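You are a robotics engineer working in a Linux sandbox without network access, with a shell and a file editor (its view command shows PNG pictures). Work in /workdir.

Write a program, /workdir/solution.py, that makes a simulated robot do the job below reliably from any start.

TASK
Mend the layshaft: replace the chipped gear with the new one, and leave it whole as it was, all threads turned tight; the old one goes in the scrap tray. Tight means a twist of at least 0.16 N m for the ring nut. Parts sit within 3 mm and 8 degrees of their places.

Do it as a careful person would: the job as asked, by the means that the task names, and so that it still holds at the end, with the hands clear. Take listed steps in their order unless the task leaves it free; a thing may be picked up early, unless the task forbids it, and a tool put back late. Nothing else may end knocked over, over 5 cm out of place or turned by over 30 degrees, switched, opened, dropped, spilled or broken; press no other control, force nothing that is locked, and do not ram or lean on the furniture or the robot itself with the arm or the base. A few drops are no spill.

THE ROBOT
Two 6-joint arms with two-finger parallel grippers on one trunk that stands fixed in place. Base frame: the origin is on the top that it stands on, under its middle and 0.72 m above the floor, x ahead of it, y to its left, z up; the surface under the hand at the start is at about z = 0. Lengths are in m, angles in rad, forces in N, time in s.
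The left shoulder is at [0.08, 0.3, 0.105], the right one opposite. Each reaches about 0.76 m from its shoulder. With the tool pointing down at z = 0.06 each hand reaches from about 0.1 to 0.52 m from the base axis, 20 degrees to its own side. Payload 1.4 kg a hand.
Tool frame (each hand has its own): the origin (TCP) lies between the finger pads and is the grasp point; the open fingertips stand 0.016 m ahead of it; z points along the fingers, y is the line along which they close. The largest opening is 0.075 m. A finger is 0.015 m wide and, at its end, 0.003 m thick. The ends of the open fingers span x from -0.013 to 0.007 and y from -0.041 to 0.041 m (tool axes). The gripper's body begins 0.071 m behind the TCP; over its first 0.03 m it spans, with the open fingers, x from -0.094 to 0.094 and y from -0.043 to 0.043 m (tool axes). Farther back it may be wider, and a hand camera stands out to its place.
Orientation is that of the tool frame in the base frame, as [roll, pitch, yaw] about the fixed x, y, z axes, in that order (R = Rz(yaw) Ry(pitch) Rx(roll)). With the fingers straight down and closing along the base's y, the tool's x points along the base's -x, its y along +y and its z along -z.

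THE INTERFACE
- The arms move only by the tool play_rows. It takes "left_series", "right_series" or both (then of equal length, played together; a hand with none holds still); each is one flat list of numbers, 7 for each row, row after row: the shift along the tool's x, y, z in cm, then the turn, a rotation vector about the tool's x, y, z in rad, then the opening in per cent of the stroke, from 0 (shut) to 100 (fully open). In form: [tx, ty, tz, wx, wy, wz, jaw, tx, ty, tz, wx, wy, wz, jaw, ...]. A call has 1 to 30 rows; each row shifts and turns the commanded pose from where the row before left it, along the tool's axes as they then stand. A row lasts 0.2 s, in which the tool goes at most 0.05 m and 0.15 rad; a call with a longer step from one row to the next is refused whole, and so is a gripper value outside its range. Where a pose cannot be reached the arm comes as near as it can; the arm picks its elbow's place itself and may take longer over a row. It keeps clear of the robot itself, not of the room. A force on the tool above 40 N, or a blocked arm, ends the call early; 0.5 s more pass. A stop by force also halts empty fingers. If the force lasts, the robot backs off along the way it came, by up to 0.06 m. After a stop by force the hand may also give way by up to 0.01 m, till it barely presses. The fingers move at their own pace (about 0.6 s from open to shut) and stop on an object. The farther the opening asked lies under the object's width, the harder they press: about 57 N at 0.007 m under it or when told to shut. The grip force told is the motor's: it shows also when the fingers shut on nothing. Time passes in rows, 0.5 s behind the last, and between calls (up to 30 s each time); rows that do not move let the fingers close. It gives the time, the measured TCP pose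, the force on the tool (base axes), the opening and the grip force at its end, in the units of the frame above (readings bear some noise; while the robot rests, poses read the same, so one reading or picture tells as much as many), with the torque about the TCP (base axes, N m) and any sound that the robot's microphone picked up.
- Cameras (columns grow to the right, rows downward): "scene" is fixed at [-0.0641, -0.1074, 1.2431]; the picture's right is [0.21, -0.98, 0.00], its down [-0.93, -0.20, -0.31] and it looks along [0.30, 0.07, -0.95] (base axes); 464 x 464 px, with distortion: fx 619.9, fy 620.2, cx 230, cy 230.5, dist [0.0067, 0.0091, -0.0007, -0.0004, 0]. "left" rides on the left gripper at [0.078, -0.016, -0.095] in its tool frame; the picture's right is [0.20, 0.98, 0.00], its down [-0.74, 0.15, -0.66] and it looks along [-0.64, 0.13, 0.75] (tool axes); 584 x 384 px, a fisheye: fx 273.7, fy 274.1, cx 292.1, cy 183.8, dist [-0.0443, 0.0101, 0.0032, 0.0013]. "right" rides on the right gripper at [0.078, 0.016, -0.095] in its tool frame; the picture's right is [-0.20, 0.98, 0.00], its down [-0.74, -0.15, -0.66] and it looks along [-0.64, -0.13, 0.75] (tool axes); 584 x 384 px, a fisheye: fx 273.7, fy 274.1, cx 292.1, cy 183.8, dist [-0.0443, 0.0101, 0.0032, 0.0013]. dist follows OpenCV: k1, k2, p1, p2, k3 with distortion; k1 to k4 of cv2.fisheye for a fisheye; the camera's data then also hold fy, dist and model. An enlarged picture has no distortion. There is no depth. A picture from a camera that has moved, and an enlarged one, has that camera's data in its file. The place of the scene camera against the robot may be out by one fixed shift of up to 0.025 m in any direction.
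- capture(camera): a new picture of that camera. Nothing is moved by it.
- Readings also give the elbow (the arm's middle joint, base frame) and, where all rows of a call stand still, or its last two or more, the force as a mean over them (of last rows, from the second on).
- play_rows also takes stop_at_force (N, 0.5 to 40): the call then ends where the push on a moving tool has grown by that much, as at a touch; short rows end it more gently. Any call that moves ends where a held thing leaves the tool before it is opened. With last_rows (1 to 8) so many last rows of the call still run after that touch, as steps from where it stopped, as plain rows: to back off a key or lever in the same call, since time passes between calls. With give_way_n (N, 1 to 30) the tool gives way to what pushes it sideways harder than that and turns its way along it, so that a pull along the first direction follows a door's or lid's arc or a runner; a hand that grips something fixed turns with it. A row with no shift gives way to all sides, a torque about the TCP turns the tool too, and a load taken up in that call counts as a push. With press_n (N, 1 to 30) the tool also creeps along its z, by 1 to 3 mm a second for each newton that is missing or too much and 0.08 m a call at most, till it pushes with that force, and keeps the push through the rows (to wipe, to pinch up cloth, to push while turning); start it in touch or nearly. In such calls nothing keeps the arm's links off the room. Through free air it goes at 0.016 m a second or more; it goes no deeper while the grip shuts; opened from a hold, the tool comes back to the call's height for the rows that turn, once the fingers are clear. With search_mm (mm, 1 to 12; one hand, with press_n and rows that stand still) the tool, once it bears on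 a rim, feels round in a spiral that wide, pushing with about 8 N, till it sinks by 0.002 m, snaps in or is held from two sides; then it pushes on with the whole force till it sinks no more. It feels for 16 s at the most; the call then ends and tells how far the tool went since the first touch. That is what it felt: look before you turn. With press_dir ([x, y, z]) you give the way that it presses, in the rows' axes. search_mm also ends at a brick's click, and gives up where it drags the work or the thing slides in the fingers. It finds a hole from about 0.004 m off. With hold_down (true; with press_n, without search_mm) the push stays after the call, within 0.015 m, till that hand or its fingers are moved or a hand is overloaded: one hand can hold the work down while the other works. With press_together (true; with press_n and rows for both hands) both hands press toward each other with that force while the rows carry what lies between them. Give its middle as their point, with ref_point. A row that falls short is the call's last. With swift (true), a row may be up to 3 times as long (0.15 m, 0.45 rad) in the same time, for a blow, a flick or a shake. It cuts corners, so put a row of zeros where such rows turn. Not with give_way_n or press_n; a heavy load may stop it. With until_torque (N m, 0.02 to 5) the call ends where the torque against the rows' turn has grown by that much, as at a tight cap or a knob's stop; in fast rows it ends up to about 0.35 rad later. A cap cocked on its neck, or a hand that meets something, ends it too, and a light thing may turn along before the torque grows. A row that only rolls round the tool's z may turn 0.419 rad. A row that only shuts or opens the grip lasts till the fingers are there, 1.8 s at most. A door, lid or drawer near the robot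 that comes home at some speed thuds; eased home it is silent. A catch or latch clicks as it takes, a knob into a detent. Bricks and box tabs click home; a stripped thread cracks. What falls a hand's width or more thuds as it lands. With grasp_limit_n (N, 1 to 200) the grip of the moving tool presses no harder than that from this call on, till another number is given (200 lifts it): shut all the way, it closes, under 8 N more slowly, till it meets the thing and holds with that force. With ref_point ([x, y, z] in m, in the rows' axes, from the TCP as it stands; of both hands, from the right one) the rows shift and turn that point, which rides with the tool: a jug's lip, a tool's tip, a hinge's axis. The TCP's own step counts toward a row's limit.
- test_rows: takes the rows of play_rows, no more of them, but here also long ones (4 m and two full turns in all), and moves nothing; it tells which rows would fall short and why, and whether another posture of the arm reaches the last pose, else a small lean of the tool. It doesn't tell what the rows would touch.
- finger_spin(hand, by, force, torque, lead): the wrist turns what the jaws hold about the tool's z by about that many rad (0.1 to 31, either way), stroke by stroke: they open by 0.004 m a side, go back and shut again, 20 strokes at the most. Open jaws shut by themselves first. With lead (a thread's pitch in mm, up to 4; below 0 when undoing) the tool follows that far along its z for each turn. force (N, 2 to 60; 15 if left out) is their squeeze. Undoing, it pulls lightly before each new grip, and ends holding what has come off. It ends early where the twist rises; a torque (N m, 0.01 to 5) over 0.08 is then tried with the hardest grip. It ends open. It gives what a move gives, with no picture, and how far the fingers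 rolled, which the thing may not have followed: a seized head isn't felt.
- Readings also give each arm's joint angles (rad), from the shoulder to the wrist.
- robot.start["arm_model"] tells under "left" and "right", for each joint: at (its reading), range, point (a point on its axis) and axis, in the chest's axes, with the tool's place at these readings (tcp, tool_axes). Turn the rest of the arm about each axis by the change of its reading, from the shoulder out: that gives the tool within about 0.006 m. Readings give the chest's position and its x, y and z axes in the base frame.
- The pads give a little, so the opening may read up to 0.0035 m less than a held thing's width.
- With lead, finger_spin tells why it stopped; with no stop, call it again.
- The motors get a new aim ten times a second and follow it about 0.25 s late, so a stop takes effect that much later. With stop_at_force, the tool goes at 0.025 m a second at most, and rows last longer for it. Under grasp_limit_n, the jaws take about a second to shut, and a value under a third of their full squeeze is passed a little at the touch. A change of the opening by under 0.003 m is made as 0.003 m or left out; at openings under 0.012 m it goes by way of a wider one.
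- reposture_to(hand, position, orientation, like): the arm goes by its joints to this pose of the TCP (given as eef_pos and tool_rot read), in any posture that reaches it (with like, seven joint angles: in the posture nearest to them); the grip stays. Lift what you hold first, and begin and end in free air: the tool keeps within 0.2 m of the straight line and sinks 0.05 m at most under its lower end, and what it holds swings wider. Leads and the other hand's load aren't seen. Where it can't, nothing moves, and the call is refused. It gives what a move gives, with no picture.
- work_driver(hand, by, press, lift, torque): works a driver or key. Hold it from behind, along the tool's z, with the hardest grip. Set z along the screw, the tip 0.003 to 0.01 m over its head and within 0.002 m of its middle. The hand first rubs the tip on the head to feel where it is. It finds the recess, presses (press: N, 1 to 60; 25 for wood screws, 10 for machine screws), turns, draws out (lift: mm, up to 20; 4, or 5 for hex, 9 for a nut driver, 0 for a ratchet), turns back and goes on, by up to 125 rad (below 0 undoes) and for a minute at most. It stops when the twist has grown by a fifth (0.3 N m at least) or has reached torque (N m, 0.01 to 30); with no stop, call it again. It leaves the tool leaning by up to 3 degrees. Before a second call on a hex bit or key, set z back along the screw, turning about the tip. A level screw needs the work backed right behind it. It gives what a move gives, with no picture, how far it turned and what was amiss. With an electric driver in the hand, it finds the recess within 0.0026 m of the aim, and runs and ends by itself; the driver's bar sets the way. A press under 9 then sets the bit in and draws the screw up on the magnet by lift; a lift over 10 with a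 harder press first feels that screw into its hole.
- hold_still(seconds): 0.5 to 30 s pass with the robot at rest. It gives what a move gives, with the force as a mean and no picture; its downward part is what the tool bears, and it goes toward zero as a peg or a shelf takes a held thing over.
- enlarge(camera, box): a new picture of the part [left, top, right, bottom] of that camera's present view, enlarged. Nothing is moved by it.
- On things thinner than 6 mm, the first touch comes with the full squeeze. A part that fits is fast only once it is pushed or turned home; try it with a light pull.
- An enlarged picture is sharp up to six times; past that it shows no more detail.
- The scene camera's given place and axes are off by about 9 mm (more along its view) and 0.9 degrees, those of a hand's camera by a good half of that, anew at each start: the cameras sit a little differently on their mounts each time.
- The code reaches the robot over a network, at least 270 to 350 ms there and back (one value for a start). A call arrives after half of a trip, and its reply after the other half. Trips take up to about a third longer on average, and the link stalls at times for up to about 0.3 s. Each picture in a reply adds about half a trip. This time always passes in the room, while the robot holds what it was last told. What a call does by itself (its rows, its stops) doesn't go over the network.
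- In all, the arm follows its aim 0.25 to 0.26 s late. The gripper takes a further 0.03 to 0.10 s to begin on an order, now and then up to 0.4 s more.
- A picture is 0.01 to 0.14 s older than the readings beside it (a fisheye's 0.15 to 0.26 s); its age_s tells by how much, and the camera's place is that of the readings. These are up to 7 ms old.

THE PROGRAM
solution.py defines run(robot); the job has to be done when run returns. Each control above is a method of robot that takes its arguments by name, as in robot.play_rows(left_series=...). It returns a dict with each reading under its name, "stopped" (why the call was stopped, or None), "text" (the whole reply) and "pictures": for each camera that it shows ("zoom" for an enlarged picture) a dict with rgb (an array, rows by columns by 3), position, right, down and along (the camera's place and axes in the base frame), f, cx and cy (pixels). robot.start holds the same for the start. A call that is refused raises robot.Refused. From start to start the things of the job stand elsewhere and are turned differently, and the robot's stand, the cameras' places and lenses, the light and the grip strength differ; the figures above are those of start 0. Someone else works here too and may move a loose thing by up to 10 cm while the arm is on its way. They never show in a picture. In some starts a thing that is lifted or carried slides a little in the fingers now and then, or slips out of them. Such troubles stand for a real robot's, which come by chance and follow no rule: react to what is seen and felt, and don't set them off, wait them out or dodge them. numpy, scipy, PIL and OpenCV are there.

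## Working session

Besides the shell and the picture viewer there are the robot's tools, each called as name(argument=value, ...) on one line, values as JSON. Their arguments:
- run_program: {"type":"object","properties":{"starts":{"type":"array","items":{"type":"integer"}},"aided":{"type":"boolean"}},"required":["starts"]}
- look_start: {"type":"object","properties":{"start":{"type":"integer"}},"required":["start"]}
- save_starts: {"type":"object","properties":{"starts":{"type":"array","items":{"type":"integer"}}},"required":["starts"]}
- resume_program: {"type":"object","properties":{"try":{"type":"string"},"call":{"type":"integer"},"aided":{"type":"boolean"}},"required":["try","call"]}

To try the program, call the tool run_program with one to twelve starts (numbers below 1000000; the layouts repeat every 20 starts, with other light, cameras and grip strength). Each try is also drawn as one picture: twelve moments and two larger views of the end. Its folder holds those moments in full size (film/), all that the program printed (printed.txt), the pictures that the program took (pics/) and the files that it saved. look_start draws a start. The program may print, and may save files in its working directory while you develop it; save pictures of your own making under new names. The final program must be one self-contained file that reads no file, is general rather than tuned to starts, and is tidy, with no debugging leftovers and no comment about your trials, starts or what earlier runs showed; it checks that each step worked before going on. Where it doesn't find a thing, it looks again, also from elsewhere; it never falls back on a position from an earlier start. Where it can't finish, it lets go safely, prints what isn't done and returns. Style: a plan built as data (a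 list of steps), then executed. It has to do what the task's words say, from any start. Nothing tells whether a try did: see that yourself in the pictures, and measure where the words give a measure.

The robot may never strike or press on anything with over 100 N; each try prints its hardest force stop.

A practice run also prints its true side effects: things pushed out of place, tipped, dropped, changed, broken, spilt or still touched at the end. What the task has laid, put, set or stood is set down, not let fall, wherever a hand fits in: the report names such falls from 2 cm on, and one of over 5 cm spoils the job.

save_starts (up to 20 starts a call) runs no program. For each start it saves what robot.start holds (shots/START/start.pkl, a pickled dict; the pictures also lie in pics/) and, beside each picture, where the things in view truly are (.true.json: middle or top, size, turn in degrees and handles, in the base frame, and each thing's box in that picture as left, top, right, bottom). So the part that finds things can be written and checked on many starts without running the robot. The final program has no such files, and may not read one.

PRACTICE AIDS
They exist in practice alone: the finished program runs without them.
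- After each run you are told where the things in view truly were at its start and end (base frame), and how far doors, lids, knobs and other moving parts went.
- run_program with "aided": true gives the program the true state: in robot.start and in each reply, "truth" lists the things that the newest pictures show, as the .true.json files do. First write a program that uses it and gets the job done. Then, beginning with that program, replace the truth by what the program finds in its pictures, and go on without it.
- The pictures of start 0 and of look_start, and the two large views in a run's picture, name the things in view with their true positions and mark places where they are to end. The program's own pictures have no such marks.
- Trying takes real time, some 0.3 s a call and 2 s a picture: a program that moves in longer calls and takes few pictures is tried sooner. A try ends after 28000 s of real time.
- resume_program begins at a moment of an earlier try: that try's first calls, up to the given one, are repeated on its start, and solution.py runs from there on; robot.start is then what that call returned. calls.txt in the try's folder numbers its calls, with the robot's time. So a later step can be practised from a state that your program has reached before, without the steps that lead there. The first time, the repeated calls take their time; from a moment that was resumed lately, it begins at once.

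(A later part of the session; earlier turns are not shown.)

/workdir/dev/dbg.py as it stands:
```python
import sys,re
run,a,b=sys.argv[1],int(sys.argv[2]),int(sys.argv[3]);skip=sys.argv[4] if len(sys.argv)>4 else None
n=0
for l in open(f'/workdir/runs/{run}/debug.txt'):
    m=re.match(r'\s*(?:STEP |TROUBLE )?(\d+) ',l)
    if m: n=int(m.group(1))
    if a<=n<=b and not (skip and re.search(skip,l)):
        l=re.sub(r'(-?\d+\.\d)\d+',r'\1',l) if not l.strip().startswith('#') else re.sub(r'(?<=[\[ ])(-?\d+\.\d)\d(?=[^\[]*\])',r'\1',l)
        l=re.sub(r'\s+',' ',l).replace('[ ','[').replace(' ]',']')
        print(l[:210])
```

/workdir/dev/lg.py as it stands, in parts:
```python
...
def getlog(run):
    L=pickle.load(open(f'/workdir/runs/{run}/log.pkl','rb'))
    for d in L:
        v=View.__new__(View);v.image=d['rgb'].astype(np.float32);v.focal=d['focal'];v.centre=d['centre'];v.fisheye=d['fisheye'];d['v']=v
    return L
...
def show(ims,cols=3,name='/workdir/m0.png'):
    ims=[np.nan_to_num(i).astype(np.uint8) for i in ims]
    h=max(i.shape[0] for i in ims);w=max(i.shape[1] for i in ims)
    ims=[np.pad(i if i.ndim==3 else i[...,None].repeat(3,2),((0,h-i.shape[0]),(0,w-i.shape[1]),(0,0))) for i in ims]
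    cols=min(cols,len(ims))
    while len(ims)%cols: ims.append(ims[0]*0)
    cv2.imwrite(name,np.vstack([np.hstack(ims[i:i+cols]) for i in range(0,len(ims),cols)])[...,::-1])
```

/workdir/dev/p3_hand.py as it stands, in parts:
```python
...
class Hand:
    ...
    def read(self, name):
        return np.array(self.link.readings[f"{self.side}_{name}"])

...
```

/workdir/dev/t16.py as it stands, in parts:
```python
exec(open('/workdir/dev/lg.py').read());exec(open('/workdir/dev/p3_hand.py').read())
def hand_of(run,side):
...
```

```bash
cd /workdir; cat runs/020_start4/printed.txt | head -30; python3 dev/dbg.py 020_start4 205 285 | cut -c1-190
```

```text
154 unscrew ring nut : the ring nut is not where it should be
271 mount spacer : the spacer is not where it should be
284 mount spacer : the spacer is not where it should be
321 mount spacer : the spacer is not where it should be
359 mount spacer : the spacer is not where it should be
385 mount spacer : the spacer is not where it should be
411 mount spacer : the spacer is not where it should be
Not done: mount spacer; mount small gear; mount bearing; screw_on ring nut
calls 415 pics 166 cpu 74
 205 set_down/travel l p [-60.6 240.6 49.5] yaw -4 ln 7 q4 0.9 lag [0.5 -0.6 -0.6 -0.3 -0.2 0.1] F [0. -0.7 1.7] Mz 0.0 w 29.0 39.9 
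 #48 spacer 0.73 [-60.6 240.7 46.5] tilt [0.3 -0.3] yaw 131.0 in tool [0.3 0.0 18.9] true [-65. 241. 47.] -49.0 0 
 207 set_down/feel l p [-60.8 241.4 15.6] yaw -4 ln 7 q4 0.8 lag [0.7 -1.4 -0.1 -0.3 -0.4 0.2] F [-2.1 0.2 0.8] Mz 0.0 w 29.0 40.4 stopped in row 14 (left hand): the force on the tool change
 208 set_down/feel l p [-60.2 241.2 15.8] yaw -4 ln 7 q4 0.8 lag [0.1 -1.2 -0.3 -0.3 -0.2 0.3] F [-2. 0.9 0.8] Mz 0.0 w 29.0 39.3 stopped in row 3 (left hand): the force on the tool changed 
 209 set_down/release/set_jaw l p [-60.2 240.8 15.8] yaw -4 ln 7 q4 0.8 lag [0.2 -0.7 -0.3 -0.4 -0.2 0.5] F [-0.8 1.6 -1.4] Mz 0.0 w 39.9 0.1 
 210 set_down/release l p [-59.1 240.3 44.0] yaw -4 ln 7 q4 0.9 lag [-0.8 -0.2 1.4 -0.4 -0.2 0.5] F [1.6 0.2 -1.8] Mz 0.0 w 39.9 0.1 
 211 set_down/release/set_jaw l p [-59.4 240.1 44.9] yaw -4 ln 7 q4 0.9 lag [-0.6 -0.0 0.5 -0.4 -0.1 0.2] F [0.9 0.1 -1.7] Mz -0.0 w 74.8 0.0 
 #49 spacer 0.78 [-60.9 241.6 13.0] tilt [0.2 -0.6] yaw 130.8 in tool [5.6 1.3 47.4] true [-65. 242. 14.] -49.0 0 
STEP 212 scrap chipped gear cpu 26 t 442.0 
 213 park/travel l p [83.2 245.6 117.4] yaw -0 ln 0 q4 1.4 lag [-0.4 -2.1 -1.1 0.2 0.3 0.2] F [0.8 -0.3 2.6] Mz -0.0 w 74.8 0.0 
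 214 lookouts/travel r p [24.3 -243.8 148.9] yaw 20 ln 8 q4 1.3 lag [1.5 0.4 1.0 0. -0.2 -0.2] F [3.5 1.4 1.4] Mz 0.0 w 75.0 0.1 
 #50 tray (array([16.4 , -290.7]), 90) true [(array([20., -290.]), -90.0)] 
 216 fetch/travel r p [3.1 1.1 138.4] yaw 53 ln 16 q4 1.3 lag [-2.5 -0.4 -0.4 -0.1 0.2 0.3] F [-2.3 -1.6 -0.6] Mz 0.0 w 75.0 0.2 
 #51 plate [26 29 37 47] [0.0 0.1 0.1 0.0 -0.0 -0.1] 
 #52 chipped gear 0.58 [0.1 0.3 67.5] tilt [-0.1 -0.1] yaw 149.9 in tool [22.7 2.3 83.5] true [0. 0. 68.] -90.0 0 
 219 descend/settle r p [1.3 0.1 136.8] yaw 53 ln 16 q4 1.3 lag [-0.8 0.4 1.8 0.0 -0.1 0.1] F [2. 1.8 1.5] Mz -0.0 w 65.0 0.2 
 220 descend/settle r p [1.6 0.5 139.9] yaw 53 ln 16 q4 1.3 lag [-1.0 0.2 -1.1 -0.1 0.0 0.0] F [-2.6 -2.2 -3.6] Mz -0.0 w 65.0 0.1 
 221 fetch/descend r p [-2.1 -0.0 88.2] yaw 54 ln 16 q4 1.1 lag [2.5 0.6 -0.1 0.3 -0.1 -0.2] F [3.3 3.9 1.2] Mz -0.0 w 65.0 0.1 
 222 descend/feel r p [-2.2 -0.2 72.9] yaw 54 ln 16 q4 1.0 lag [2.6 0.8 -0.7 0.2 -0.1 -0.2] F [2.5 3.2 1.4] Mz -0.0 w 65.0 0.1 
 223 fetch/settle r p [0.5 -0.0 72.3] yaw 53 ln 16 q4 1.0 lag [-0.0 0.7 -0.1 0.0 0.0 0.0] F [0.2 2.3 1.6] Mz -0.0 w 65.0 0.1 
 224 scrap/fetch/set_jaw r p [1.9 0.3 73.1] yaw 53 ln 16 q4 1.0 lag [-1.4 0.3 -0.9 -0.0 0.1 0.1] F [-4.7 -5. 1.3] Mz -0.0 w 50.3 37.8 
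 225 slide/feel r p [-0.2 1.6 143.4] yaw 54 ln 16 q4 1.3 lag [0.7 -1. 0.1 -0.0 0.1 -0.3] F [-4.5 -7.3 -5.9] Mz 0.0 w 50.3 37.9 
 #53 chipped gear 0.67 [-0.2 1.7 138.7] tilt [-0.1 -0.2] yaw -89.7 in tool [1.2 0.0 20.5] true [0. 1. 139.] -90.0 0 
 227 lookouts/travel r p [16.3 -290.4 150.1] yaw 12 ln 8 q4 1.3 lag [0.0 -0.2 -0.1 0.0 0.1 0.1] F [4.3 0.2 0.5] Mz 0.0 w 50.3 38.5 
 #54 tray (array([15.3, -287.2]), 90) true [(array([20., -290.]), -90.0)] 
 229 set_down/travel r p [13.8 -288.3 53.3] yaw 12 ln 15 q4 0.8 lag [1.3 1. -0.6 0.1 -0.5 0.2] F [5.3 1.4 0.1] Mz -0.0 w 50.3 37.6 
 #55 chipped gear 0.61 [13.8 -288.2 48.5] tilt [0.5 0.1] yaw -11.2 in tool [1.2 0.0 20.5] true [11. -290. 52.] -131.0 1 
 231 set_down/feel r p [14.7 -288.8 17.4] yaw 12 ln 16 q4 0.7 lag [0.5 1.5 0.1 0.1 -0.0 0.2] F [-0.6 0.1 -0.1] Mz -0.0 w 50.3 38.4 stopped in row 15 (right hand): the force on the tool chang
 232 set_down/feel r p [14.0 -289. 16.8] yaw 12 ln 16 q4 0.7 lag [1.2 1.6 0.0 0.1 -0.1 0.2] F [-0.4 0.4 1.7] Mz -0.0 w 50.3 37.9 stopped in row 3 (right hand): the force on the tool changed 
 233 set_down/release/set_jaw r p [14.6 -287.8 16.1] yaw 12 ln 15 q4 0.7 lag [0.6 0.5 0.7 0.2 -0.3 0.0] F [-3.9 -1.6 -0.7] Mz 0.0 w 61.3 0.1 
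 234 set_down/release r p [15.4 -287.4 45.9] yaw 12 ln 16 q4 0.8 lag [-0.1 0.1 0.9 0.0 -0.0 0.0] F [0.9 0.1 -3.3] Mz 0.0 w 61.3 0.0 
 235 set_down/release/set_jaw r p [15.5 -287.4 45.9] yaw 12 ln 16 q4 0.8 lag [-0.1 0.1 0.9 0.1 -0.1 0.0] F [-0.4 -0.5 -2.5] Mz 0.0 w 75.0 0.0 
 #56 chipped gear 0.70 [14.0 -289.0 12.3] tilt [0.3 0.5] yaw 48.9 in tool [10.7 -1.1 47.9] true [13. -290. 16.] -131.0 0 
 237 lookouts/travel r p [15.2 -287.7 150.2] yaw 12 ln 9 q4 1.3 lag [0.3 0.5 -0.2 -0.1 0.4 0.1] F [-4. -1.1 -3.1] Mz 0.0 w 75.0 0.0 
 #57 tray None true [(array([20., -290.]), -90.0)] 
 239 lookouts/travel r p [60.7 -338.3 149.5] yaw 1 ln 8 q4 1.4 lag [-0.7 -1.6 0.4 0.0 -0.0 -0.0] F [-5.8 -0.5 -1.7] Mz -0.0 w 75.0 0.1 
 #58 tray None true [(array([20., -290.]), -90.0)] 
 241 lookouts/travel r p [59.4 -205.3 150.3] yaw 24 ln 8 q4 1.4 lag [0.5 1.4 -0.3 -0.2 -0. 0.2] F [-4.3 -2. -3.7] Mz 0.0 w 75.0 0.0 
 #59 tray (array([16.9, -289.4]), 90) true [(array([20., -290.]), -90.0)] 
STEP 242 mount new gear cpu 33 t 496.6 
 243 lookouts/travel r p [-0.7 -120.3 149.4] yaw 42 ln 8 q4 1.4 lag [0.6 0.3 0.5 0.0 -0.2 -0.3] F [-3.9 -2.3 -3.2] Mz -0.0 w 75.0 0.1 
 #61 new gear 0.94 [53.5 -150.0 9.0] tilt [-0.0 0.4] yaw 58.8 in tool [-1.7 -58.4 157.9] true [52. -149. 12.] -61.0 0 
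 246 fetch/travel r p [55.4 -149.6 45.8] yaw 22 ln 16 q4 0.8 lag [-1.1 -0.0 -2.2 -0.1 -0.2 -0.1] F [0.5 0.7 3.2] Mz 0.0 w 75.0 0.1 
 #62 new gear 0.84 [53.4 -147.7 9.2] tilt [-0.1 0.2] yaw 58.7 in tool [11.0 2.4 50.8] true [52. -149. 12.] -61.0 0 
 248 descend/settle r p [53.7 -147.9 44.1] yaw 22 ln 16 q4 0.8 lag [0.5 0.4 1.7 0.3 0.0 -0.0] F [2.1 0.1 0.9] Mz 0.0 w 65.0 0.2 
 249 fetch/descend r p [53.8 -148.3 30.9] yaw 22 ln 16 q4 0.8 lag [0.4 0.9 -1.0 -0.1 0.0 0.1] F [-0.7 0.1 1.5] Mz -0.0 w 65.0 0.1 
 250 descend/feel r p [53.5 -148.5 14.6] yaw 22 ln 16 q4 0.7 lag [0.6 1.1 -0.7 -0.1 -0.0 0.1] F [0.8 1.4 1.9] Mz -0.0 w 65.0 0.1 
 251 put_on/fetch/set_jaw r p [53.4 -148.6 13.9] yaw 22 ln 16 q4 0.7 lag [0.7 1.2 -0.0 -0.0 -0.1 0.1] F [-5. -3.6 -0.1] Mz -0.0 w 50.3 39.7 
 252 put_on/fetch r p [52.2 -148.2 37.2] yaw 22 ln 16 q4 0.8 lag [1.9 0.8 1.6 0. -0.0 -0.0] F [1. 0.5 -3.2] Mz 0.0 w 50.3 39.9 
 #63 new gear 0.78 [53.0 -147.9 33.3] tilt [-0.2 0.3] yaw 118.8 in tool [0.2 -0.0 20.0] true [52. -150. 35.] -61.0 0 
 254 put_on/travel r p [2.3 -0.1 138.5] yaw 53 ln 16 q4 1.3 lag [-2.7 -0.6 -0.5 0.0 0.3 0.4] F [-5.7 -6.7 -6.2] Mz -0.0 w 50.3 39.3 
 #64 plate [27 31 40 45] [-0.1 0.2 -0.2 0.0 -0.0 -0.0] 
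 #65 new gear 0.76 [2.5 0.5 134.1] tilt [-0.2 0.2] yaw -150.4 in tool [0.3 -0.0 20.0] true [2. 0. 134.] -30.0 0 
 257 mount/put_on r p [-2.0 -1.6 134.8] yaw 53 ln 15 q4 1.3 lag [1.4 0.8 1.0 0.4 -0.4 0.0] F [4.8 6.3 1.9] Mz -0.0 w 50.3 40.0 
 #66 plate [30 35 37 41] [0.6 -0.1 -0.2 -0.0 -0.0 -0.1] 
 #67 new gear 0.77 [-0.7 -1.5 130.8] tilt [0.3 0.5] yaw -30.2 in tool [0.3 -0.0 20.0] true [-1. -2. 131.] -30.0 1 
 260 mount/put_on r p [-0.2 -1.4 135.6] yaw 54 ln 16 q4 1.3 lag [-0.2 0.8 0.3 -0.1 -0.0 0.0] F [5.6 6.4 2.1] Mz -0.0 w 50.3 39.6 
 #68 plate [29 34 37 43] [-0. 0.3 -0.1 -0.0 -0.0 -0.0] 
 #69 new gear 0.77 [-0.5 -0.3 131.6] tilt [0.1 -0.1] yaw 30.1 in tool [0.3 -0.0 20.0] true [-1. -1. 132.] -30.0 0 
 263 slide/feel r p [-0.4 -0.2 71.1] yaw 54 ln 16 q4 1.0 lag [-0.0 -0.3 -1.1 -0.2 -0.1 -0.0] F [3.7 6.2 4.9] Mz -0.0 w 50.3 40.4 
 264 put_on/release/set_jaw r p [-0.2 1.5 72.8] yaw 54 ln 16 q4 1.0 lag [-0.2 -2.0 -2.8 -0.4 0.2 -0.2] F [-2.4 -4.9 -1.6] Mz 0.0 w 61.3 0.1 
 265 put_on/release r p [-0.1 1.4 140.0] yaw 54 ln 17 q4 1.3 lag [-0.2 -1.8 -1.9 -0.7 0.5 -0.4] F [-3.9 -6.4 -4.2] Mz -0.0 w 61.3 0.1 
 266 put_on/release/set_jaw r p [-1.5 0.9 139.2] yaw 54 ln 17 q4 1.3 lag [1.1 -1.4 -1.1 -0.5 0.3 -0.6] F [3.7 3.3 3.] Mz -0.0 w 75.0 0.1 
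 #70 plate [27 32 39 46] [1.2 -0.3 -0.0 0.0 0.0 -0.2] 
 #71 new gear 0.69 [-0.1 0.0 67.6] tilt [-0.2 0.0] yaw 150.0 in tool [20.6 -1.0 84.6] true [-1. 0. 68.] -30.0 0 
STEP 268 mount spacer cpu 44 t 539.7 
 269 park/travel r p [82.0 -345.8 115.5] yaw 3 ln 1 q4 1.4 lag [-0.7 -0.4 -1.6 -0.0 0.0 0.2] F [-0.3 -0.4 2.3] Mz -0.0 w 75.0 0.0 
 270 fetch/travel l p [-59.5 240.6 49.1] yaw -3 ln 8 q4 0.9 lag [-1.0 0.8 -2.2 0.0 -0.1 0.0] F [0. 0.6 2.4] Mz 0.0 w 74.8 0.1 
 #72 spacer 0.00 [-77.3 242.9 12.6] tilt [-1.9 -2.3] yaw 130.8 in tool [22.7 1.2 49.6] true [-111. 200. 12.] -51.0 0 
TROUBLE 271 the spacer is not where it should be 
STEP 271 let_go cpu 45 t 549.6 
 272 attempt/let_go/set_jaw l p [-59.5 240.6 49.1] yaw -3 ln 8 q4 0.9 lag [-1.0 0.8 -2.2 0.0 -0.1 0.0] F [0. 1.3 1.6] Mz -0.0 w 74.8 0.0 
 273 attempt/let_go l p [-59.2 241.9 135.5] yaw -3 ln 8 q4 1.3 lag [-0.1 -1.2 2.5 -0.0 0.2 -0.1] F [-3.4 0.6 -2.1] Mz 0.0 w 74.8 0.1 
 274 attempt/let_go/set_jaw l p [-59.2 241.9 135.5] yaw -3 ln 8 q4 1.3 lag [-0.1 -1.2 2.5 -0.0 0.2 -0.1] F [-2.5 0. -1.5] Mz -0.0 w 74.8 0.1 
STEP 274 mount spacer cpu 45 t 555.2 
 275 lookouts/travel l p [-42.3 240.9 149.6] yaw -3 ln 8 q4 1.3 lag [0.1 -0.4 0.3 0.0 0.1 -0.1] F [-3.1 0. -3.9] Mz 0.0 w 74.8 0.1 
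 #74 spacer 0.42 [-5.2 177.0 34.2] tilt [1.1 -0.3] yaw -0.0 in tool [-23.9 -61.5 136.0] true [-111. 200. 12.] -51.0 0 
 278 lookouts/travel l p [-50.0 198.3 151.1] yaw -15 ln 8 q4 1.3 lag [0.8 0.1 -1.1 -0.0 -0.2 0.1] F [2.1 -0.8 1.8] Mz 0.0 w 74.8 0.1 
 280 lookouts/travel l p [-64.7 342.0 149.7] yaw 25 ln 8 q4 1.3 lag [2.1 1.5 0.2 -0.1 -0.1 0.2] F [-3.5 -2.3 -2.3] Mz 0.0 w 74.8 0.0 
 #77 spacer 0.57 [-3.2 181.5 30.7] tilt [0.1 0.3] yaw 0.0 in tool [29.5 -171.8 131.4] true [-111. 200. 12.] -51.0 0 
 283 fetch/travel l p [0.1 182.6 65.7] yaw 24 ln 8 q4 1.0 lag [-2.8 -1.0 -1.0 0.1 0.1 -0.0] F [-0.8 -1.3 2.7] Mz 0.0 w 74.8 0.0 
 #78 spacer 0.00 [-1.5 168.5 33.2] tilt [-1.4 -3.0] yaw 0.0 in tool [11.7 -12.0 47.1] true [-111. 200. 12.] -51.0 0 
TROUBLE 284 the spacer is not where it should be 
STEP 284 let_go cpu 47 t 567.5 
 285 attempt/let_go/set_jaw l p [0.1 182.6 65.7] yaw 24 ln 8 q4 1.0 lag [-2.8 -1.0 -1.0 0.1 0.1 -0.0] F [-1.4 -0.6 1.2] Mz -0.0 w 74.8 0.1 
```

```bash
cd /workdir; cat > dev/t17.py <<'E'
exec(open('/workdir/dev/lg.py').read())
L=getlog(sys.argv[1]);idx=[int(a) for a in sys.argv[3:]]
ims=[]
for i in idx:
    im=L[i]['rgb'].copy()
    if im.shape[1]>600: im=cv2.resize(im,None,fx=584/im.shape[1],fy=584/im.shape[1],interpolation=cv2.INTER_AREA)
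    if im.shape[0]>400: im=cv2.resize(im,None,fx=384/im.shape[0],fy=384/im.shape[0],interpolation=cv2.INTER_AREA)
    cv2.putText(im,f"{i} {L[i]['tag']}",(5,15),0,.5,(255,255,0));ims.append(im)
show(ims,int(sys.argv[2]))
E
python3 dev/t17.py 020_start4 2 73 75 76 72
```

```text
(no output)
```

View /workdir/m0.png

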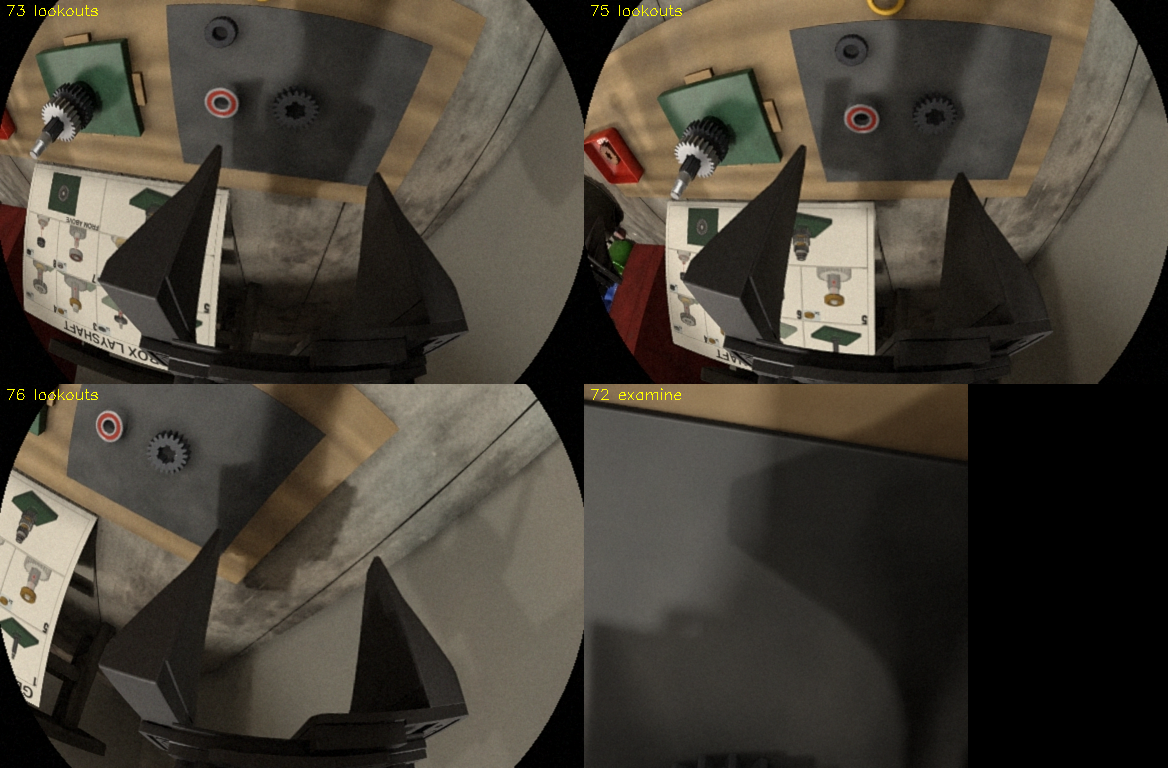

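```bash
cd /workdir; cat runs/020_start9/printed.txt | head -30; python3 dev/dbg.py 020_start9 140 215 | cut -c1-190
```

```text
149 unscrew ring nut : the ring nut slipped out of the fingers
349 screw_on ring nut : the ring nut is not where it should be
442 screw_on ring nut : the ring nut is nowhere to be seen
472 screw_on ring nut : the ring nut is not where it should be
570 screw_on ring nut : the ring nut is nowhere to be seen
602 screw_on ring nut : the ring nut is not where it should be
626 screw_on ring nut : the ring nut is not where it should be
Not done: screw_on ring nut
calls 630 pics 316 cpu 119
 140 attempt/unscrew l p [-0.2 -0.6 125.4] yaw 16 ln 4 q4 1.4 lag [0.4 0.7 3.7 -0.2 -0.1 0.1] F [-8. 8. -13.8] Mz -0.0 w 26.5 51.6 
 141 attempt/unscrew l p [-0.0 -0.7 125.0] yaw 16 ln 4 q4 1.4 lag [0.3 0.8 -0.3 -0.1 0.0 0.1] F [6.7 -4.6 4.5] Mz -0.0 w 26.5 52.2 
 142 unscrew/stroke/set_jaw l p [-0.2 -0.1 124.5] yaw 16 ln 4 q4 1.4 lag [0.4 0.2 0.1 -0.2 0.0 0.2] F [-0.3 -0.7 0.] Mz -0.0 w 37.6 0.2 
 143 unscrew/stroke l p [-0.6 -0.7 124.9] yaw -103 ln 4 q4 1.4 lag [0.5 0.4 -0.2 0.2 -0.0 -1.0] F [0.7 -0.4 -1.] Mz 0.0 w 37.6 0.0 
 144 unscrew/stroke/set_jaw l p [0.3 -0.5 124.3] yaw -103 ln 4 q4 1.4 lag [-0.3 0.2 0.3 0.1 0.1 -0.8] F [-1.7 1.8 1.4] Mz 0.0 w 26.5 51.5 
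 145 unscrew/stroke l p [0.0 -0.5 123.7] yaw 16 ln 4 q4 1.4 lag [0.1 0.5 1.3 0.1 -0.1 0.1] F [5.5 -4.3 1.8] Mz -0.0 w 26.5 52.4 
 146 attempt/unscrew l p [-0.0 -0.5 129.1] yaw 16 ln 4 q4 1.4 lag [0.2 0.5 0.4 0.1 -0.0 0.0] F [-3.1 1.6 -2.4] Mz -0.0 w 26.5 52.0 
 147 unscrew/feel l p [0.3 -1.5 135.7] yaw 17 ln 7 q4 1.4 lag [-0.3 1.5 2.2 0.2 -0.6 -0.1] F [0.6 0.7 -3.3] Mz -0.0 w 26.5 51.4 
 #30 ring nut 0.38 [0.1 -1.4 133.5] tilt [-2.7 -1.3] yaw 119.3 in tool [0.4 0.0 18.1] true [0. -1. 133.5] 8.0 3 
 149 set_down/travel l p [-51.0 148.2 140.2] yaw -16 ln 5 q4 1.4 lag [0.0 -2.8 -2.2 -0.1 0.7 -0.4] F [1.1 0.1 -0.2] Mz 0.0 w 0.0 39.7 EXC 
TROUBLE 149 the ring nut slipped out of the fingers 
STEP 149 let_go cpu 15 t 326.4 
 150 attempt/let_go/set_jaw l p [-50.8 148.7 140.2] yaw -16 ln 5 q4 1.4 lag [-0.1 -3.3 -2.2 -0.1 0.7 -0.5] F [0.5 0.4 0.5] Mz 0.0 w 12.1 0.1 
 151 attempt/let_go l p [-50.8 148.7 140.2] yaw -16 ln 5 q4 1.4 lag [-0. 0. -0. -0. -0. -0.] F [-0.2 1.1 0.4] Mz 0.0 w 12.1 0.0 
 152 attempt/let_go/set_jaw l p [-50.8 148.7 140.2] yaw -16 ln 5 q4 1.4 lag [-0. 0. -0. -0. -0. -0.] F [0.1 0.2 0.1] Mz 0.0 w 75.0 0.0 
STEP 152 unscrew ring nut cpu 15 t 330.1 
 153 search_shaft/travel l p [1.0 -0.8 138.6] yaw -43 ln 6 q4 1.4 lag [-1.0 0.8 -0.6 -0.0 0.2 -0.4] F [-4.1 5.1 -3.5] Mz 0.0 w 75.0 0.1 
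 #31 plate [32 34 47 50] [0.1 -0.0 -0.9 -0.1 0.0 -0.0] 
 #32 ring nut 0.00 [-7.5 5.1 113.3] tilt [-0.4 -0.7] yaw 90.0 in tool [12.4 -1.1 39.8] true [29. 150. 22.5] 21.0 90 
 #33 ring nut 0.18 [-7.6 3.6 121.6] tilt [0.2 1.3] yaw 90.0 in tool [10.5 -2.2 31.6] true [29. 150. 22.5] 21.0 90 
 #34 ring nut 0.05 [4.8 -1.9 130.6] tilt [-0.7 0.9] yaw 90.0 in tool [-3.1 2.2 24.1] true [29. 150. 22.5] 21.0 90 
 158 lookouts/travel l p [-0.3 -1.6 148.0] yaw -44 ln 8 q4 1.4 lag [0.4 0.2 1.9 -0.0 -0.1 0.1] F [3.1 -3.1 -0.6] Mz 0.0 w 75.0 0.0 
 #36 ring nut 0.31 [42.7 -26.3 31.0] tilt [-1.2 -0.9] yaw 0.0 in tool [-31.7 12.2 138.4] true [29. 150. 22.5] 21.0 90 
 #37 ring nut 0.33 [21.5 146.4 34.7] tilt [2.3 -1.5] yaw -0.0 in tool [101.6 121.9 116.1] true [29. 150. 22.5] 21.0 90 
 #38 ring nut 0.23 [55.8 -36.8 5.3] tilt [-0.2 -2.5] yaw 0.0 in tool [-44.7 13.8 166.2] true [29. 150. 22.5] 21.0 90 
 #39 ring nut 0.10 [20.1 -31.3 -6.3] tilt [0.4 -1.7] yaw -0.0 in tool [-13.9 -6.9 173.7] true [29. 150. 22.5] 21.0 90 
 164 park/travel l p [80.1 244.0 118.4] yaw -0 ln 2 q4 1.4 lag [-0.5 -0.1 -2.8 0.1 0.0 0.1] F [3.8 -0.7 2.] Mz 0.0 w 75.0 0.1 
 165 lookouts/travel r p [35.3 -87.5 150.0] yaw 40 ln 12 q4 1.4 lag [0. -1.3 -0.0 -0.2 -0.1 0.3] F [-6. -4.1 -3.7] Mz -0.0 w 75.0 0.0 
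 #41 ring nut 0.39 [33.5 92.7 9.5] tilt [1.9 -0.1] yaw -0.0 in tool [-82.7 138.3 178.1] true [29. 150. 22.5] 21.0 90 
 #42 ring nut 0.40 [28.7 78.7 24.7] tilt [4.8 -2.3] yaw -0.1 in tool [-73.5 130.8 160.5] true [29. 150. 22.5] 21.0 90 
 #43 ring nut 0.21 [33.0 -5. 4.2] tilt [-2.9 0.5] yaw -0.0 in tool [-19.7 63.8 169.7] true [29. 150. 22.5] 21.0 90 
 #44 ring nut 0.40 [18.8 61.4 38.4] tilt [1.1 1.7] yaw 0.0 in tool [-58.0 124.0 143.1] true [29. 150. 22.5] 21.0 90 
 #45 ring nut 0.37 [26.8 95.7 9.1] tilt [1.2 0.3] yaw 0.0 in tool [-79.5 144.9 177.8] true [29. 150. 22.5] 21.0 90 
 172 park/travel r p [79.3 -348.1 115.8] yaw -0 ln 2 q4 1.4 lag [-2.7 1.1 -2.5 0.2 0.5 0.0] F [1.1 -0.1 1.5] Mz -0.0 w 75.0 0.0 
 173 lookouts/travel l p [59.5 68.9 149.] yaw -30 ln 8 q4 1.4 lag [0.4 -1.0 1.0 0.3 0.1 0.3] F [-5. 3.5 -3.1] Mz -0.0 w 75.0 0.1 
 #47 ring nut 0.43 [27.1 -78.1 3.1] tilt [-1.7 0.5] yaw -0.0 in tool [-23.3 -143.0 167.4] true [29. 150. 22.5] 21.0 90 
 #48 ring nut 0.47 [20.1 -55.1 25.8] tilt [0.5 -1.2] yaw -0.0 in tool [-9.3 -126.6 142.4] true [29. 150. 22.5] 21.0 90 
STEP 176 set_aside bearing cpu 20 t 357.0 
 177 fetch/travel l p [-0.2 -1.6 138.0] yaw -44 ln 9 q4 1.4 lag [0.4 1.3 -0.0 -0.4 -0.5 0.1] F [3.2 -3.5 2.] Mz -0.0 w 75.0 0.0 
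 #49 plate [1 29 30 45] [0.0 -0.8 -0.2 0.1 0.0 -0.1] 
 #50 bearing 0.64 [-0.4 0.0 102.4] tilt [-0.1 -0.0] yaw 90.0 in tool [6.8 1.3 51.1] true [0. 0. 102.5] -90.0 0 
 180 fetch/descend l p [0. 0.0 122.5] yaw -44 ln 10 q4 1.3 lag [0.4 -0.4 0.0 0.0 0.1 -0.1] F [4. -3.8 2.2] Mz 0.0 w 49.0 0.0 
 181 descend/feel l p [0.6 0.3 105.9] yaw -43 ln 10 q4 1.2 lag [-0.2 -0.7 0.6 0.0 0.1 -0.3] F [4.1 -4.7 2.1] Mz -0.0 w 49.0 0.0 
 182 set_aside/fetch/set_jaw l p [0.1 -0.6 105.8] yaw -43 ln 10 q4 1.2 lag [0.3 0.2 0.7 0.2 0.2 -0.2] F [3.1 -3.7 2.] Mz 0.0 w 33.8 35.7 
 183 slide/feel l p [0.5 -0.9 141.2] yaw -44 ln 11 q4 1.3 lag [0.0 0.3 0.1 0.6 0.6 -0.1] F [-4.2 3.2 -2.6] Mz -0.0 w 33.8 35.9 
 #51 bearing 0.80 [0.2 -0.6 138.5] tilt [-0.6 0.4] yaw 89.9 in tool [0.8 0.0 18.6] true [1. -1. 137.5] -90.0 1 
 185 set_down/travel l p [-59.2 171.5 50.9] yaw -21 ln 10 q4 0.9 lag [-0.4 -1.4 -2.2 -0.6 -0.1 -0.5] F [-0.6 0.2 2.1] Mz 0.0 w 33.8 35.8 
 #52 bearing 0.84 [-59.5 171.6 48.1] tilt [0.1 -0.6] yaw 112.2 in tool [0.7 -0.0 18.7] true [-60. 172. 50.5] -68.0 0 
 187 set_down/feel l p [-60.0 172.2 13.9] yaw -21 ln 10 q4 0.8 lag [0.2 -2.1 0.2 -0.6 -0.1 -0.3] F [-1.1 0.1 1.1] Mz -0.0 w 33.8 35.7 stopped in row 15 (left hand): the force on the tool cha
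 188 set_down/feel l p [-59.9 172.7 13.7] yaw -21 ln 10 q4 0.8 lag [0.1 -2.5 -0.0 -0.7 -0.3 -0.5] F [-3.8 0.7 1.6] Mz -0.0 w 33.8 36.0 stopped in row 3 (left hand): the force on the tool cha
 189 set_down/release/set_jaw l p [-59.6 171.9 13.8] yaw -21 ln 10 q4 0.8 lag [-0.1 -1.7 -0.1 -0.7 -0.3 -0.3] F [-3.6 1.7 -0.8] Mz -0.0 w 44.9 0.0 
 190 set_down/release l p [-58.0 172.0 42.3] yaw -21 ln 10 q4 0.9 lag [-1.7 -1.9 1.4 -0.7 -0.2 -0.3] F [-0.1 -0.9 -3.] Mz 0.0 w 44.9 0.1 
 191 set_down/release/set_jaw l p [-58.0 171.7 42.6] yaw -21 ln 10 q4 0.9 lag [-1.7 -1.6 1.0 -0.4 -0.2 -0.2] F [3. -0.7 1.] Mz 0.0 w 75.0 0.1 
 #53 bearing 0.88 [-60.2 172.8 11.5] tilt [0.1 -0.4] yaw 112.1 in tool [7.6 0.0 46.3] true [-60. 173. 14.5] -68.0 0 
STEP 192 set_aside small gear cpu 22 t 385.5 
 193 fetch/travel l p [-1.2 -1.3 138.2] yaw -43 ln 11 q4 1.3 lag [1.7 0.8 -0.1 0.3 0.4 -0.3] F [-3.4 3.9 -3.1] Mz 0.0 w 75.0 0.0 
 #54 plate [1 31 32 49] [-0.2 -0.2 -0.1 0.1 0.0 -0.0] 
 #55 small gear 0.72 [0.4 -0.2 89.4] tilt [-0.2 -0.0] yaw 90.1 in tool [8. 1.3 64.3] true [0. 0. 90.] -90.0 0 
 196 fetch/descend l p [0.1 0.0 111.2] yaw -44 ln 9 q4 1.2 lag [0.1 -0.2 -1.8 -0.4 -0.4 -0.0] F [-0.2 0.1 2.2] Mz 0.0 w 57.0 0.1 
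 197 descend/feel l p [-1.4 0.5 92.5] yaw -44 ln 9 q4 1.2 lag [1.5 -0.7 0.8 -0.7 -0.7 0.1] F [3.7 -4.3 1.] Mz 0.0 w 57.0 0.1 
 198 set_aside/fetch/set_jaw l p [-1.2 0.5 93.2] yaw -44 ln 9 q4 1.2 lag [1.5 -0.8 0.1 -0.5 -0.5 0.3] F [0.8 0.3 0.8] Mz -0.0 w 42.2 35.4 
 199 slide/feel l p [-0.1 -0.4 141.4] yaw -44 ln 10 q4 1.4 lag [0.4 0.1 0.4 -0.3 -0.3 0.3] F [-4.7 3.8 -4.1] Mz -0.0 w 42.2 35.9 
 #56 small gear 0.76 [1.1 -1.5 137.6] tilt [-0.2 -0.0] yaw 89.9 in tool [-1.0 0.1 19.9] true [1. -1. 138.] -90.0 0 
 201 set_down/travel l p [6.8 170.3 51.8] yaw -16 ln 9 q4 0.9 lag [1.4 0.0 -2.1 -0.0 -0.3 -0.1] F [0.1 -1.2 1.3] Mz 0.0 w 42.2 35.7 
 #57 small gear 0.77 [8.5 169.9 48.0] tilt [0.0 0.0] yaw 117.5 in tool [-1.1 0.0 19.9] true [7. 171. 51.] -62.0 0 
 203 set_down/feel l p [7. 171.8 14.5] yaw -16 ln 9 q4 0.8 lag [1.2 -1.3 0. -0.1 -0.3 -0.0] F [-4.1 -0.6 1.4] Mz 0.0 w 42.2 35.8 stopped in row 15 (left hand): the force on the tool changed 
 204 set_down/feel l p [7. 171.8 14.5] yaw -16 ln 9 q4 0.8 lag [1.2 -1.3 0. -0.1 -0.3 -0.0] F [-3.5 0.4 2.2] Mz 0.0 w 42.2 35.3 stopped in row 3 (left hand): the force on the tool changed by
 205 set_down/release/set_jaw l p [7. 171.8 14.5] yaw -16 ln 9 q4 0.8 lag [1.2 -1.3 0. -0.1 -0.3 -0.0] F [-0.3 -0.4 0.] Mz -0.0 w 53.2 0.1 
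 206 set_down/release l p [8.6 170.4 43.3] yaw -17 ln 9 q4 0.9 lag [-0.4 0.0 1.1 -0.1 -0.3 0.0] F [1.5 0. -1.6] Mz -0.0 w 53.2 0.1 
 207 set_down/release/set_jaw l p [8.7 170.4 43.3] yaw -17 ln 9 q4 0.9 lag [-0.5 -0.0 1.1 -0.0 -0.3 0.1] F [-0.3 0.6 -1.4] Mz 0.0 w 75.0 0.1 
 #58 small gear 0.92 [8.4 170.8 10.8] tilt [0.1 -0.4] yaw 117.2 in tool [5.3 0.4 48.0] true [8. 172. 14.] -63.0 0 
STEP 208 set_aside spacer cpu 27 t 417.1 
 209 fetch/travel l p [-0.9 -1.1 141.0] yaw -43 ln 10 q4 1.3 lag [1.3 0.6 -3. 0.4 0.1 -0.4] F [-5.3 5.3 -3.8] Mz 0.0 w 75.0 0.1 
 #59 plate [1 37 37 49] [0.0 -0.1 0.0 0.0 0. 0.0] 
 #60 spacer 0.57 [-0.9 0.5 81.1] tilt [0.6 -0.6] yaw 90.0 in tool [12.5 1.2 75.0] true [0. 0. 80.] -90.0 0 
 212 fetch/descend l p [0.9 0.8 101.2] yaw -44 ln 10 q4 1.2 lag [-0.6 -1.1 -0.1 -0.2 -0.2 0.0] F [3. -3.7 1.6] Mz 0.0 w 43.9 0.1 
 213 descend/feel l p [0.4 2.0 85.1] yaw -44 ln 10 q4 1.1 lag [-0.1 -2.2 -0. -0.4 -0.2 0.2] F [1.7 -2.9 1.4] Mz 0.0 w 43.9 0.1 
 214 fetch/settle l p [-0.5 -0.5 85.6] yaw -44 ln 10 q4 1.1 lag [0.9 0.3 -0.5 -0.3 -0.0 0.3] F [-3. 4.4 -1.6] Mz -0.0 w 43.9 0.1 
 215 set_aside/fetch/set_jaw l p [0.8 -0.9 85.1] yaw -44 ln 10 q4 1.1 lag [-0.4 0.5 0.0 -0.0 0.1 0.2] F [-0.1 -0.5 1.1] Mz 0.0 w 28.9 35.2 
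```

```bash
cd /workdir; cat runs/020_start2/printed.txt | head; python3 dev/dbg.py 020_start2 366 402 | cut -c1-190; echo; python3 dev/dbg.py 020_start4 146 166 | cut -c1-190
```

```text
342 screw_on ring nut : the fingers missed the ring nut
347 screw_on ring nut : the ring nut is not where it should be
382 screw_on ring nut : the left hand does not reach a pose
388 screw_on ring nut : the left hand does not reach a pose
calls 510 pics 140 cpu 72
 368 screw_on/put_on l p [-2.0 2.3 135.9] yaw -45 ln 8 q4 1.3 lag [1.1 -1.7 0.4 -0.4 -0.3 -0.1] F [4.5 -4. 1.6] Mz 0.0 w 26.5 35.8 
 #110 plate [27 33 36 42] [0.2 0.2 -0.5 0.0 0.0 0.0] 
 #111 ring nut 0.33 [-1.3 1.4 129.9] tilt [0.5 -0.5] yaw 0.0 in tool [-0.5 0.2 21.0] true [-2. 2. 130.5] 83.0 1 
 371 screw_on/put_on l p [-1.4 -0.4 136.5] yaw -45 ln 9 q4 1.3 lag [0.2 1.1 0.4 -0.0 -0.1 0.0] F [4.2 -2.3 2.5] Mz -0.0 w 26.5 35.9 
 #112 plate [29 32 35 45] [-0.3 0.3 -0.5 0.1 -0.1 0.2] 
 #113 ring nut 0.34 [-0.4 -0.3 132.2] tilt [-0.0 -0.1] yaw 0.0 in tool [-0.2 0.1 20.6] true [-1. 0. 132.5] 83.0 1 
 374 slide/feel l p [-1.5 0.1 125.0] yaw -45 ln 8 q4 1.2 lag [0.7 0.5 -0.5 -0.6 0.1 0.1] F [3.6 -3.5 3.5] Mz 0.0 w 26.5 36.5 
 375 put_on/release/set_jaw l p [-0.9 0.2 124.4] yaw -45 ln 8 q4 1.2 lag [0.1 0.3 0.0 -0.3 0.0 -0.0] F [3.4 -3.2 1.9] Mz -0.0 w 37.8 0.0 
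 376 put_on/release l p [-0.6 -1.0 138.4] yaw -45 ln 9 q4 1.3 lag [-0.1 1.5 -0.4 0.1 0.4 0.1] F [-0.1 0.7 -0.7] Mz -0.0 w 37.8 0.1 
 377 put_on/release/set_jaw l p [-1.4 -1. 137.7] yaw -45 ln 9 q4 1.3 lag [0.7 1.4 0.2 -0.0 0.3 0.2] F [3.8 -3.4 2.1] Mz -0.0 w 74.9 0.1 
 #114 plate [29 30 34 44] [0.2 0.4 -0.3 0.1 -0.2 0.3] 
 #115 ring nut 0.43 [-0.2 -0.2 121.3] tilt [1.2 -0.0] yaw -0.2 in tool [2.7 0.5 32.4] true [0. 0. 121.5] 82.0 0 
 380 stance/travel l p [0.7 -0.0 137.9] yaw -44 ln 4 q4 1.4 lag [-0.6 -0.0 0.1 0.1 0.1 -0.2] F [5.4 -4.9 3.9] Mz -0.0 w 39.8 0.0 
 #116 plate [30 38 43 45] [0.3 -0.3 -1. 0.0 0.1 -0.0] 
 #117 ring nut 0.41 [-0.0 0.0 121.3] tilt [0.9 -0.1] yaw -0.2 in tool [1.9 1.3 31.4] true [0. 0. 121.5] 82.0 0 
TROUBLE 382 the left hand does not reach a pose 
STEP 382 let_go cpu 63 t 722.0 
 383 attempt/let_go/set_jaw l p [-0.0 -1.7 136.8] yaw -45 ln 4 q4 1.4 lag [-0.9 0.2 0.0 0.1 0.1 -0.2] F [-2.4 1.7 -2.9] Mz 0.0 w 51.9 0.1 
 384 attempt/let_go l p [-0.5 -3.1 139.7] yaw -45 ln 4 q4 1.4 lag [0.6 1.3 -1.7 0.2 0.2 0.2] F [-4.4 3.9 -1.9] Mz 0.0 w 51.9 0.1 
 385 attempt/let_go/set_jaw l p [-1.0 -2.7 139.6] yaw -45 ln 4 q4 1.4 lag [1. 1. -1.6 -0.0 -0.0 0.2] F [-3.2 4.2 -2.8] Mz -0.0 w 74.9 0.0 
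STEP 385 screw_on ring nut cpu 63 t 727.1 
 386 stance/travel l p [-0.7 0.4 136.5] yaw -45 ln 4 q4 1.4 lag [0.7 -0.5 1.4 0.0 -0.2 -0.0] F [-5. 5.2 -3.2] Mz -0.0 w 39.8 0.1 
 #118 plate [32 34 44 45] [0.5 0.4 -0.1 -0.1 0.1 -0.0] 
 #119 ring nut 0.42 [0. 0.0 121.3] tilt [1.1 -0.0] yaw -0.2 in tool [0.4 -0.0 32.2] true [0. 0. 121.5] 82.0 0 
TROUBLE 388 the left hand does not reach a pose 
STEP 388 let_go cpu 64 t 728.7 
 389 attempt/let_go/set_jaw l p [-0.1 0.3 138.0] yaw -45 ln 4 q4 1.4 lag [0.4 -0.2 1. 0.1 -0.2 -0.0] F [0.3 -0.6 0.1] Mz 0.0 w 51.9 0.0 
 390 attempt/let_go l p [-0.1 0.3 138.0] yaw -45 ln 4 q4 1.4 lag [-0. 0. -0. -0. -0. 0.] F [0.1 -1.1 0.] Mz 0.0 w 51.9 0.0 
 391 attempt/let_go/set_jaw l p [-0.1 0.3 138.0] yaw -45 ln 4 q4 1.4 lag [-0. 0. -0. -0. -0. 0.] F [-0.4 -0.9 0.4] Mz -0.0 w 74.9 0.1 
STEP 391 screw_on ring nut cpu 64 t 734.0 
 392 stance/travel l p [1.3 0.5 138.3] yaw -45 ln 4 q4 1.4 lag [-1.2 -0.6 -0.3 0.2 0.0 -0.1] F [0.1 -1.1 -0.2] Mz 0.0 w 53.8 0.1 
 #120 plate [31 37 43 43] [0.3 0.1 -0.2 -0.0 0.1 -0.0] 
 #121 ring nut 0.42 [0.2 -0.0 121.2] tilt [1.3 0.6] yaw -0.1 in tool [1.2 -0.9 32.7] true [0. 0. 121.5] 82.0 0 
 395 stance/descend l p [-0.1 -0. 140.7] yaw -45 ln 2 q4 1.5 lag [0.2 -0.1 -0.3 0.2 0.1 0.0] F [-5.6 4.5 -2.3] Mz -0.0 w 39.8 0.0 
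 396 descend/feel l p [-0.6 -0.0 123.3] yaw -45 ln 2 q4 1.4 lag [0.6 0.0 1.0 -0.1 -0.2 0.0] F [4.5 -3.5 2.2] Mz -0.0 w 39.8 0.0 
 397 screw_on/stroke l p [-0.0 0.4 123.4] yaw 15 ln 2 q4 1.4 lag [0.1 -0.3 1. -0.1 0.0 0.4] F [4.7 -5.3 1.9] Mz -0.0 w 39.8 0.0 
 398 screw_on/stroke/set_jaw l p [0.4 -0.0 124.7] yaw 15 ln 2 q4 1.4 lag [-0.2 0.0 -0.3 -0.0 0.1 0.2] F [-4.5 3. 0.6] Mz -0.0 w 26.5 52.1 
 399 screw_on/stroke l p [0.2 -1.0 125.3] yaw -104 ln 2 q4 1.4 lag [-0.2 0.8 -3.3 0.2 0.2 -0.6] F [4. -4.7 7.1] Mz 0.1 w 26.5 51.6 
 400 screw_on/stroke/set_jaw l p [-0.1 -1.2 125.2] yaw -104 ln 2 q4 1.4 lag [0.1 1.0 -3.2 0.3 0.1 -0.7] F [1.6 -0.3 -0.2] Mz 0.0 w 38.6 0.0 
 401 screw_on/stroke l p [-0.7 -0.0 121.2] yaw 14 ln 2 q4 1.4 lag [0.7 0.1 2.7 -0.2 -0.4 1.0] F [3.3 -2.2 1.1] Mz -0.0 w 38.6 0.1 
 402 stroke/settle l p [0.0 0.6 123.7] yaw 15 ln 2 q4 1.4 lag [0.0 -0.5 0.2 -0.2 0.1 0.0] F [-0.4 -0.2 -2.6] Mz -0.0 w 38.6 0.1 

 147 set_down/travel l p [-59.9 170.3 51.7] yaw -23 ln 3 q4 1.0 lag [0.7 -0.7 -0.9 -0.2 0.0 -0.6] F [-0.5 -0.7 2.1] Mz 0.0 w 26.6 51.1 
 #31 ring nut 0.47 [-61.1 170.9 47.2] tilt [0.1 0.1] yaw 81.8 in tool [1.6 0.1 20.3] true [-64. 170. 49.5] -30.0 1 
 149 set_down/feel l p [-61.3 169.2 16.1] yaw -23 ln 3 q4 0.8 lag [2.4 0.1 -0.1 0.0 -0.2 -0.3] F [1.4 -0.8 1.6] Mz 0.0 w 26.6 51.1 stopped in row 15 (left hand): the force on the tool change
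 150 set_down/feel l p [-60.5 169.8 16.0] yaw -23 ln 3 q4 0.8 lag [1.6 -0.4 -0.1 -0.1 -0.0 -0.5] F [-4.3 1.6 1.6] Mz 0.0 w 26.6 50.8 stopped in row 3 (left hand): the force on the tool chang
 151 set_down/release/set_jaw l p [-61.0 169.5 16.4] yaw -23 ln 3 q4 0.8 lag [2.1 -0.1 -0.5 -0.0 -0.0 -0.5] F [0.5 0.2 0.2] Mz -0.0 w 37.5 0.1 
 152 set_down/release l p [-58.2 168.5 45.2] yaw -23 ln 3 q4 1.0 lag [-0.6 0.8 0.7 0.0 -0.1 -0.4] F [0.3 -0.1 -2.4] Mz 0.0 w 37.5 0.0 
 153 set_down/release/set_jaw l p [-58.6 168.9 45.9] yaw -23 ln 3 q4 1.0 lag [-0.1 0.4 0.0 0.1 0.0 -0.5] F [2.9 -2. 1.6] Mz 0.0 w 74.5 0.2 
 #32 ring nut 0.43 [-62.5 171.1 12.5] tilt [1.2 -2.2] yaw 81.7 in tool [6.3 0.7 49.0] true [-65. 169. 14.5] -30.0 0 
TROUBLE 154 the ring nut is not where it should be 
STEP 154 let_go cpu 16 t 338.2 
 155 attempt/let_go/set_jaw l p [-58.6 168.9 45.9] yaw -23 ln 3 q4 1.0 lag [-0.1 0.4 0.0 0.1 0.0 -0.5] F [1.2 -1.1 -0.1] Mz -0.0 w 74.5 0.1 
 156 attempt/let_go l p [-59.1 167.5 137.1] yaw -23 ln 3 q4 1.3 lag [0.5 1.3 0.8 0.0 0.1 0.4] F [-3.1 2.3 -3.] Mz -0.0 w 74.5 0.1 
 157 attempt/let_go/set_jaw l p [-59.1 167.5 137.1] yaw -23 ln 3 q4 1.3 lag [0.5 1.3 0.8 0.0 0.1 0.4] F [-1.9 2.8 -2.1] Mz -0.0 w 74.5 0.1 
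STEP 157 unscrew ring nut cpu 16 t 344.1 
 158 lookouts/travel l p [-60.0 169.8 150.3] yaw -23 ln 8 q4 1.3 lag [0.7 -0.3 -0.3 -0.2 -0.3 -0.2] F [3.1 -0.8 2.5] Mz 0.0 w 74.5 0.0 
 #34 ring nut 0.70 [-60.7 172.9 11.0] tilt [0.1 -0.9] yaw -0.0 in tool [20.3 2.4 153.8] true [-65. 169. 14.5] -30.0 0 
STEP 160 set_aside bearing cpu 16 t 345.2 
 161 fetch/travel l p [1.1 -0.4 138.6] yaw -45 ln 9 q4 1.3 lag [-0.7 0.1 -0.6 0.3 0.4 -0.4] F [-3.7 3.5 -2.5] Mz 0.0 w 74.5 0.1 
 #35 plate [29 31 42 49] [0.7 0.0 0.0 0.1 -0.0 0.2] 
 #36 bearing 0.60 [-0.4 0.0 102.6] tilt [-0.3 -0.0] yaw 90.0 in tool [7.0 -0.1 52.4] true [0. 0. 102.5] -90.0 0 
 164 fetch/descend l p [-0.5 0.8 123.5] yaw -45 ln 8 q4 1.3 lag [0.7 -1.0 -1.0 -0.2 -0.3 -0.0] F [2.7 -2. 2.2] Mz 0.0 w 48.4 0.0 
 165 descend/feel l p [-1.9 0.7 106.4] yaw -45 ln 7 q4 1.2 lag [2.0 -0.8 -0.0 -0.4 -0.5 0.1] F [4.5 -4.3 0.9] Mz 0.0 w 48.4 0.1 
 166 fetch/settle l p [-0.2 -0.3 106.6] yaw -45 ln 8 q4 1.2 lag [0.5 0.0 -0.2 -0.0 0.0 0.2] F [-3.3 4.9 -1.9] Mz 0.0 w 48.4 0.0 
```

```bash
cd /workdir; python3 - <<'E'
exec(open('/workdir/dev/lg.py').read())
L=getlog('020_start9')
print([(i,d['side'][0]) for i,d in enumerate(L) if d['tag']=='lookouts'])
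E
python3 dev/t17.py 020_start9 2 35 37 46 48
```

```text
[(35, 'l'), (40, 'r'), (46, 'l'), (64, 'r'), (68, 'r'), (71, 'r'), (72, 'r'), (115, 'r'), (120, 'r'), (124, 'r'), (130, 'l'), (135, 'l'), (141, 'r'), (146, 'r'), (152, 'l'), (157, 'l'), (164, 'r'), (170, 'r'), (174, 'l'), (180, 'l'), (187, 'r'), (191, 'r'), (196, 'r'), (202, 'l'), (206, 'l'), (212, 'r'), (217, 'r'), (223, 'l'), (227, 'l'), (234, 'r'), (240, 'r'), (246, 'l'), (252, 'l'), (258, 'r'), (264, 'r'), (270, 'l'), (275, 'l'), (281, 'l'), (286, 'r'), (292, 'r'), (298, 'l'), (302, 'l'), (307, 'r'), (313, 'r')]
```

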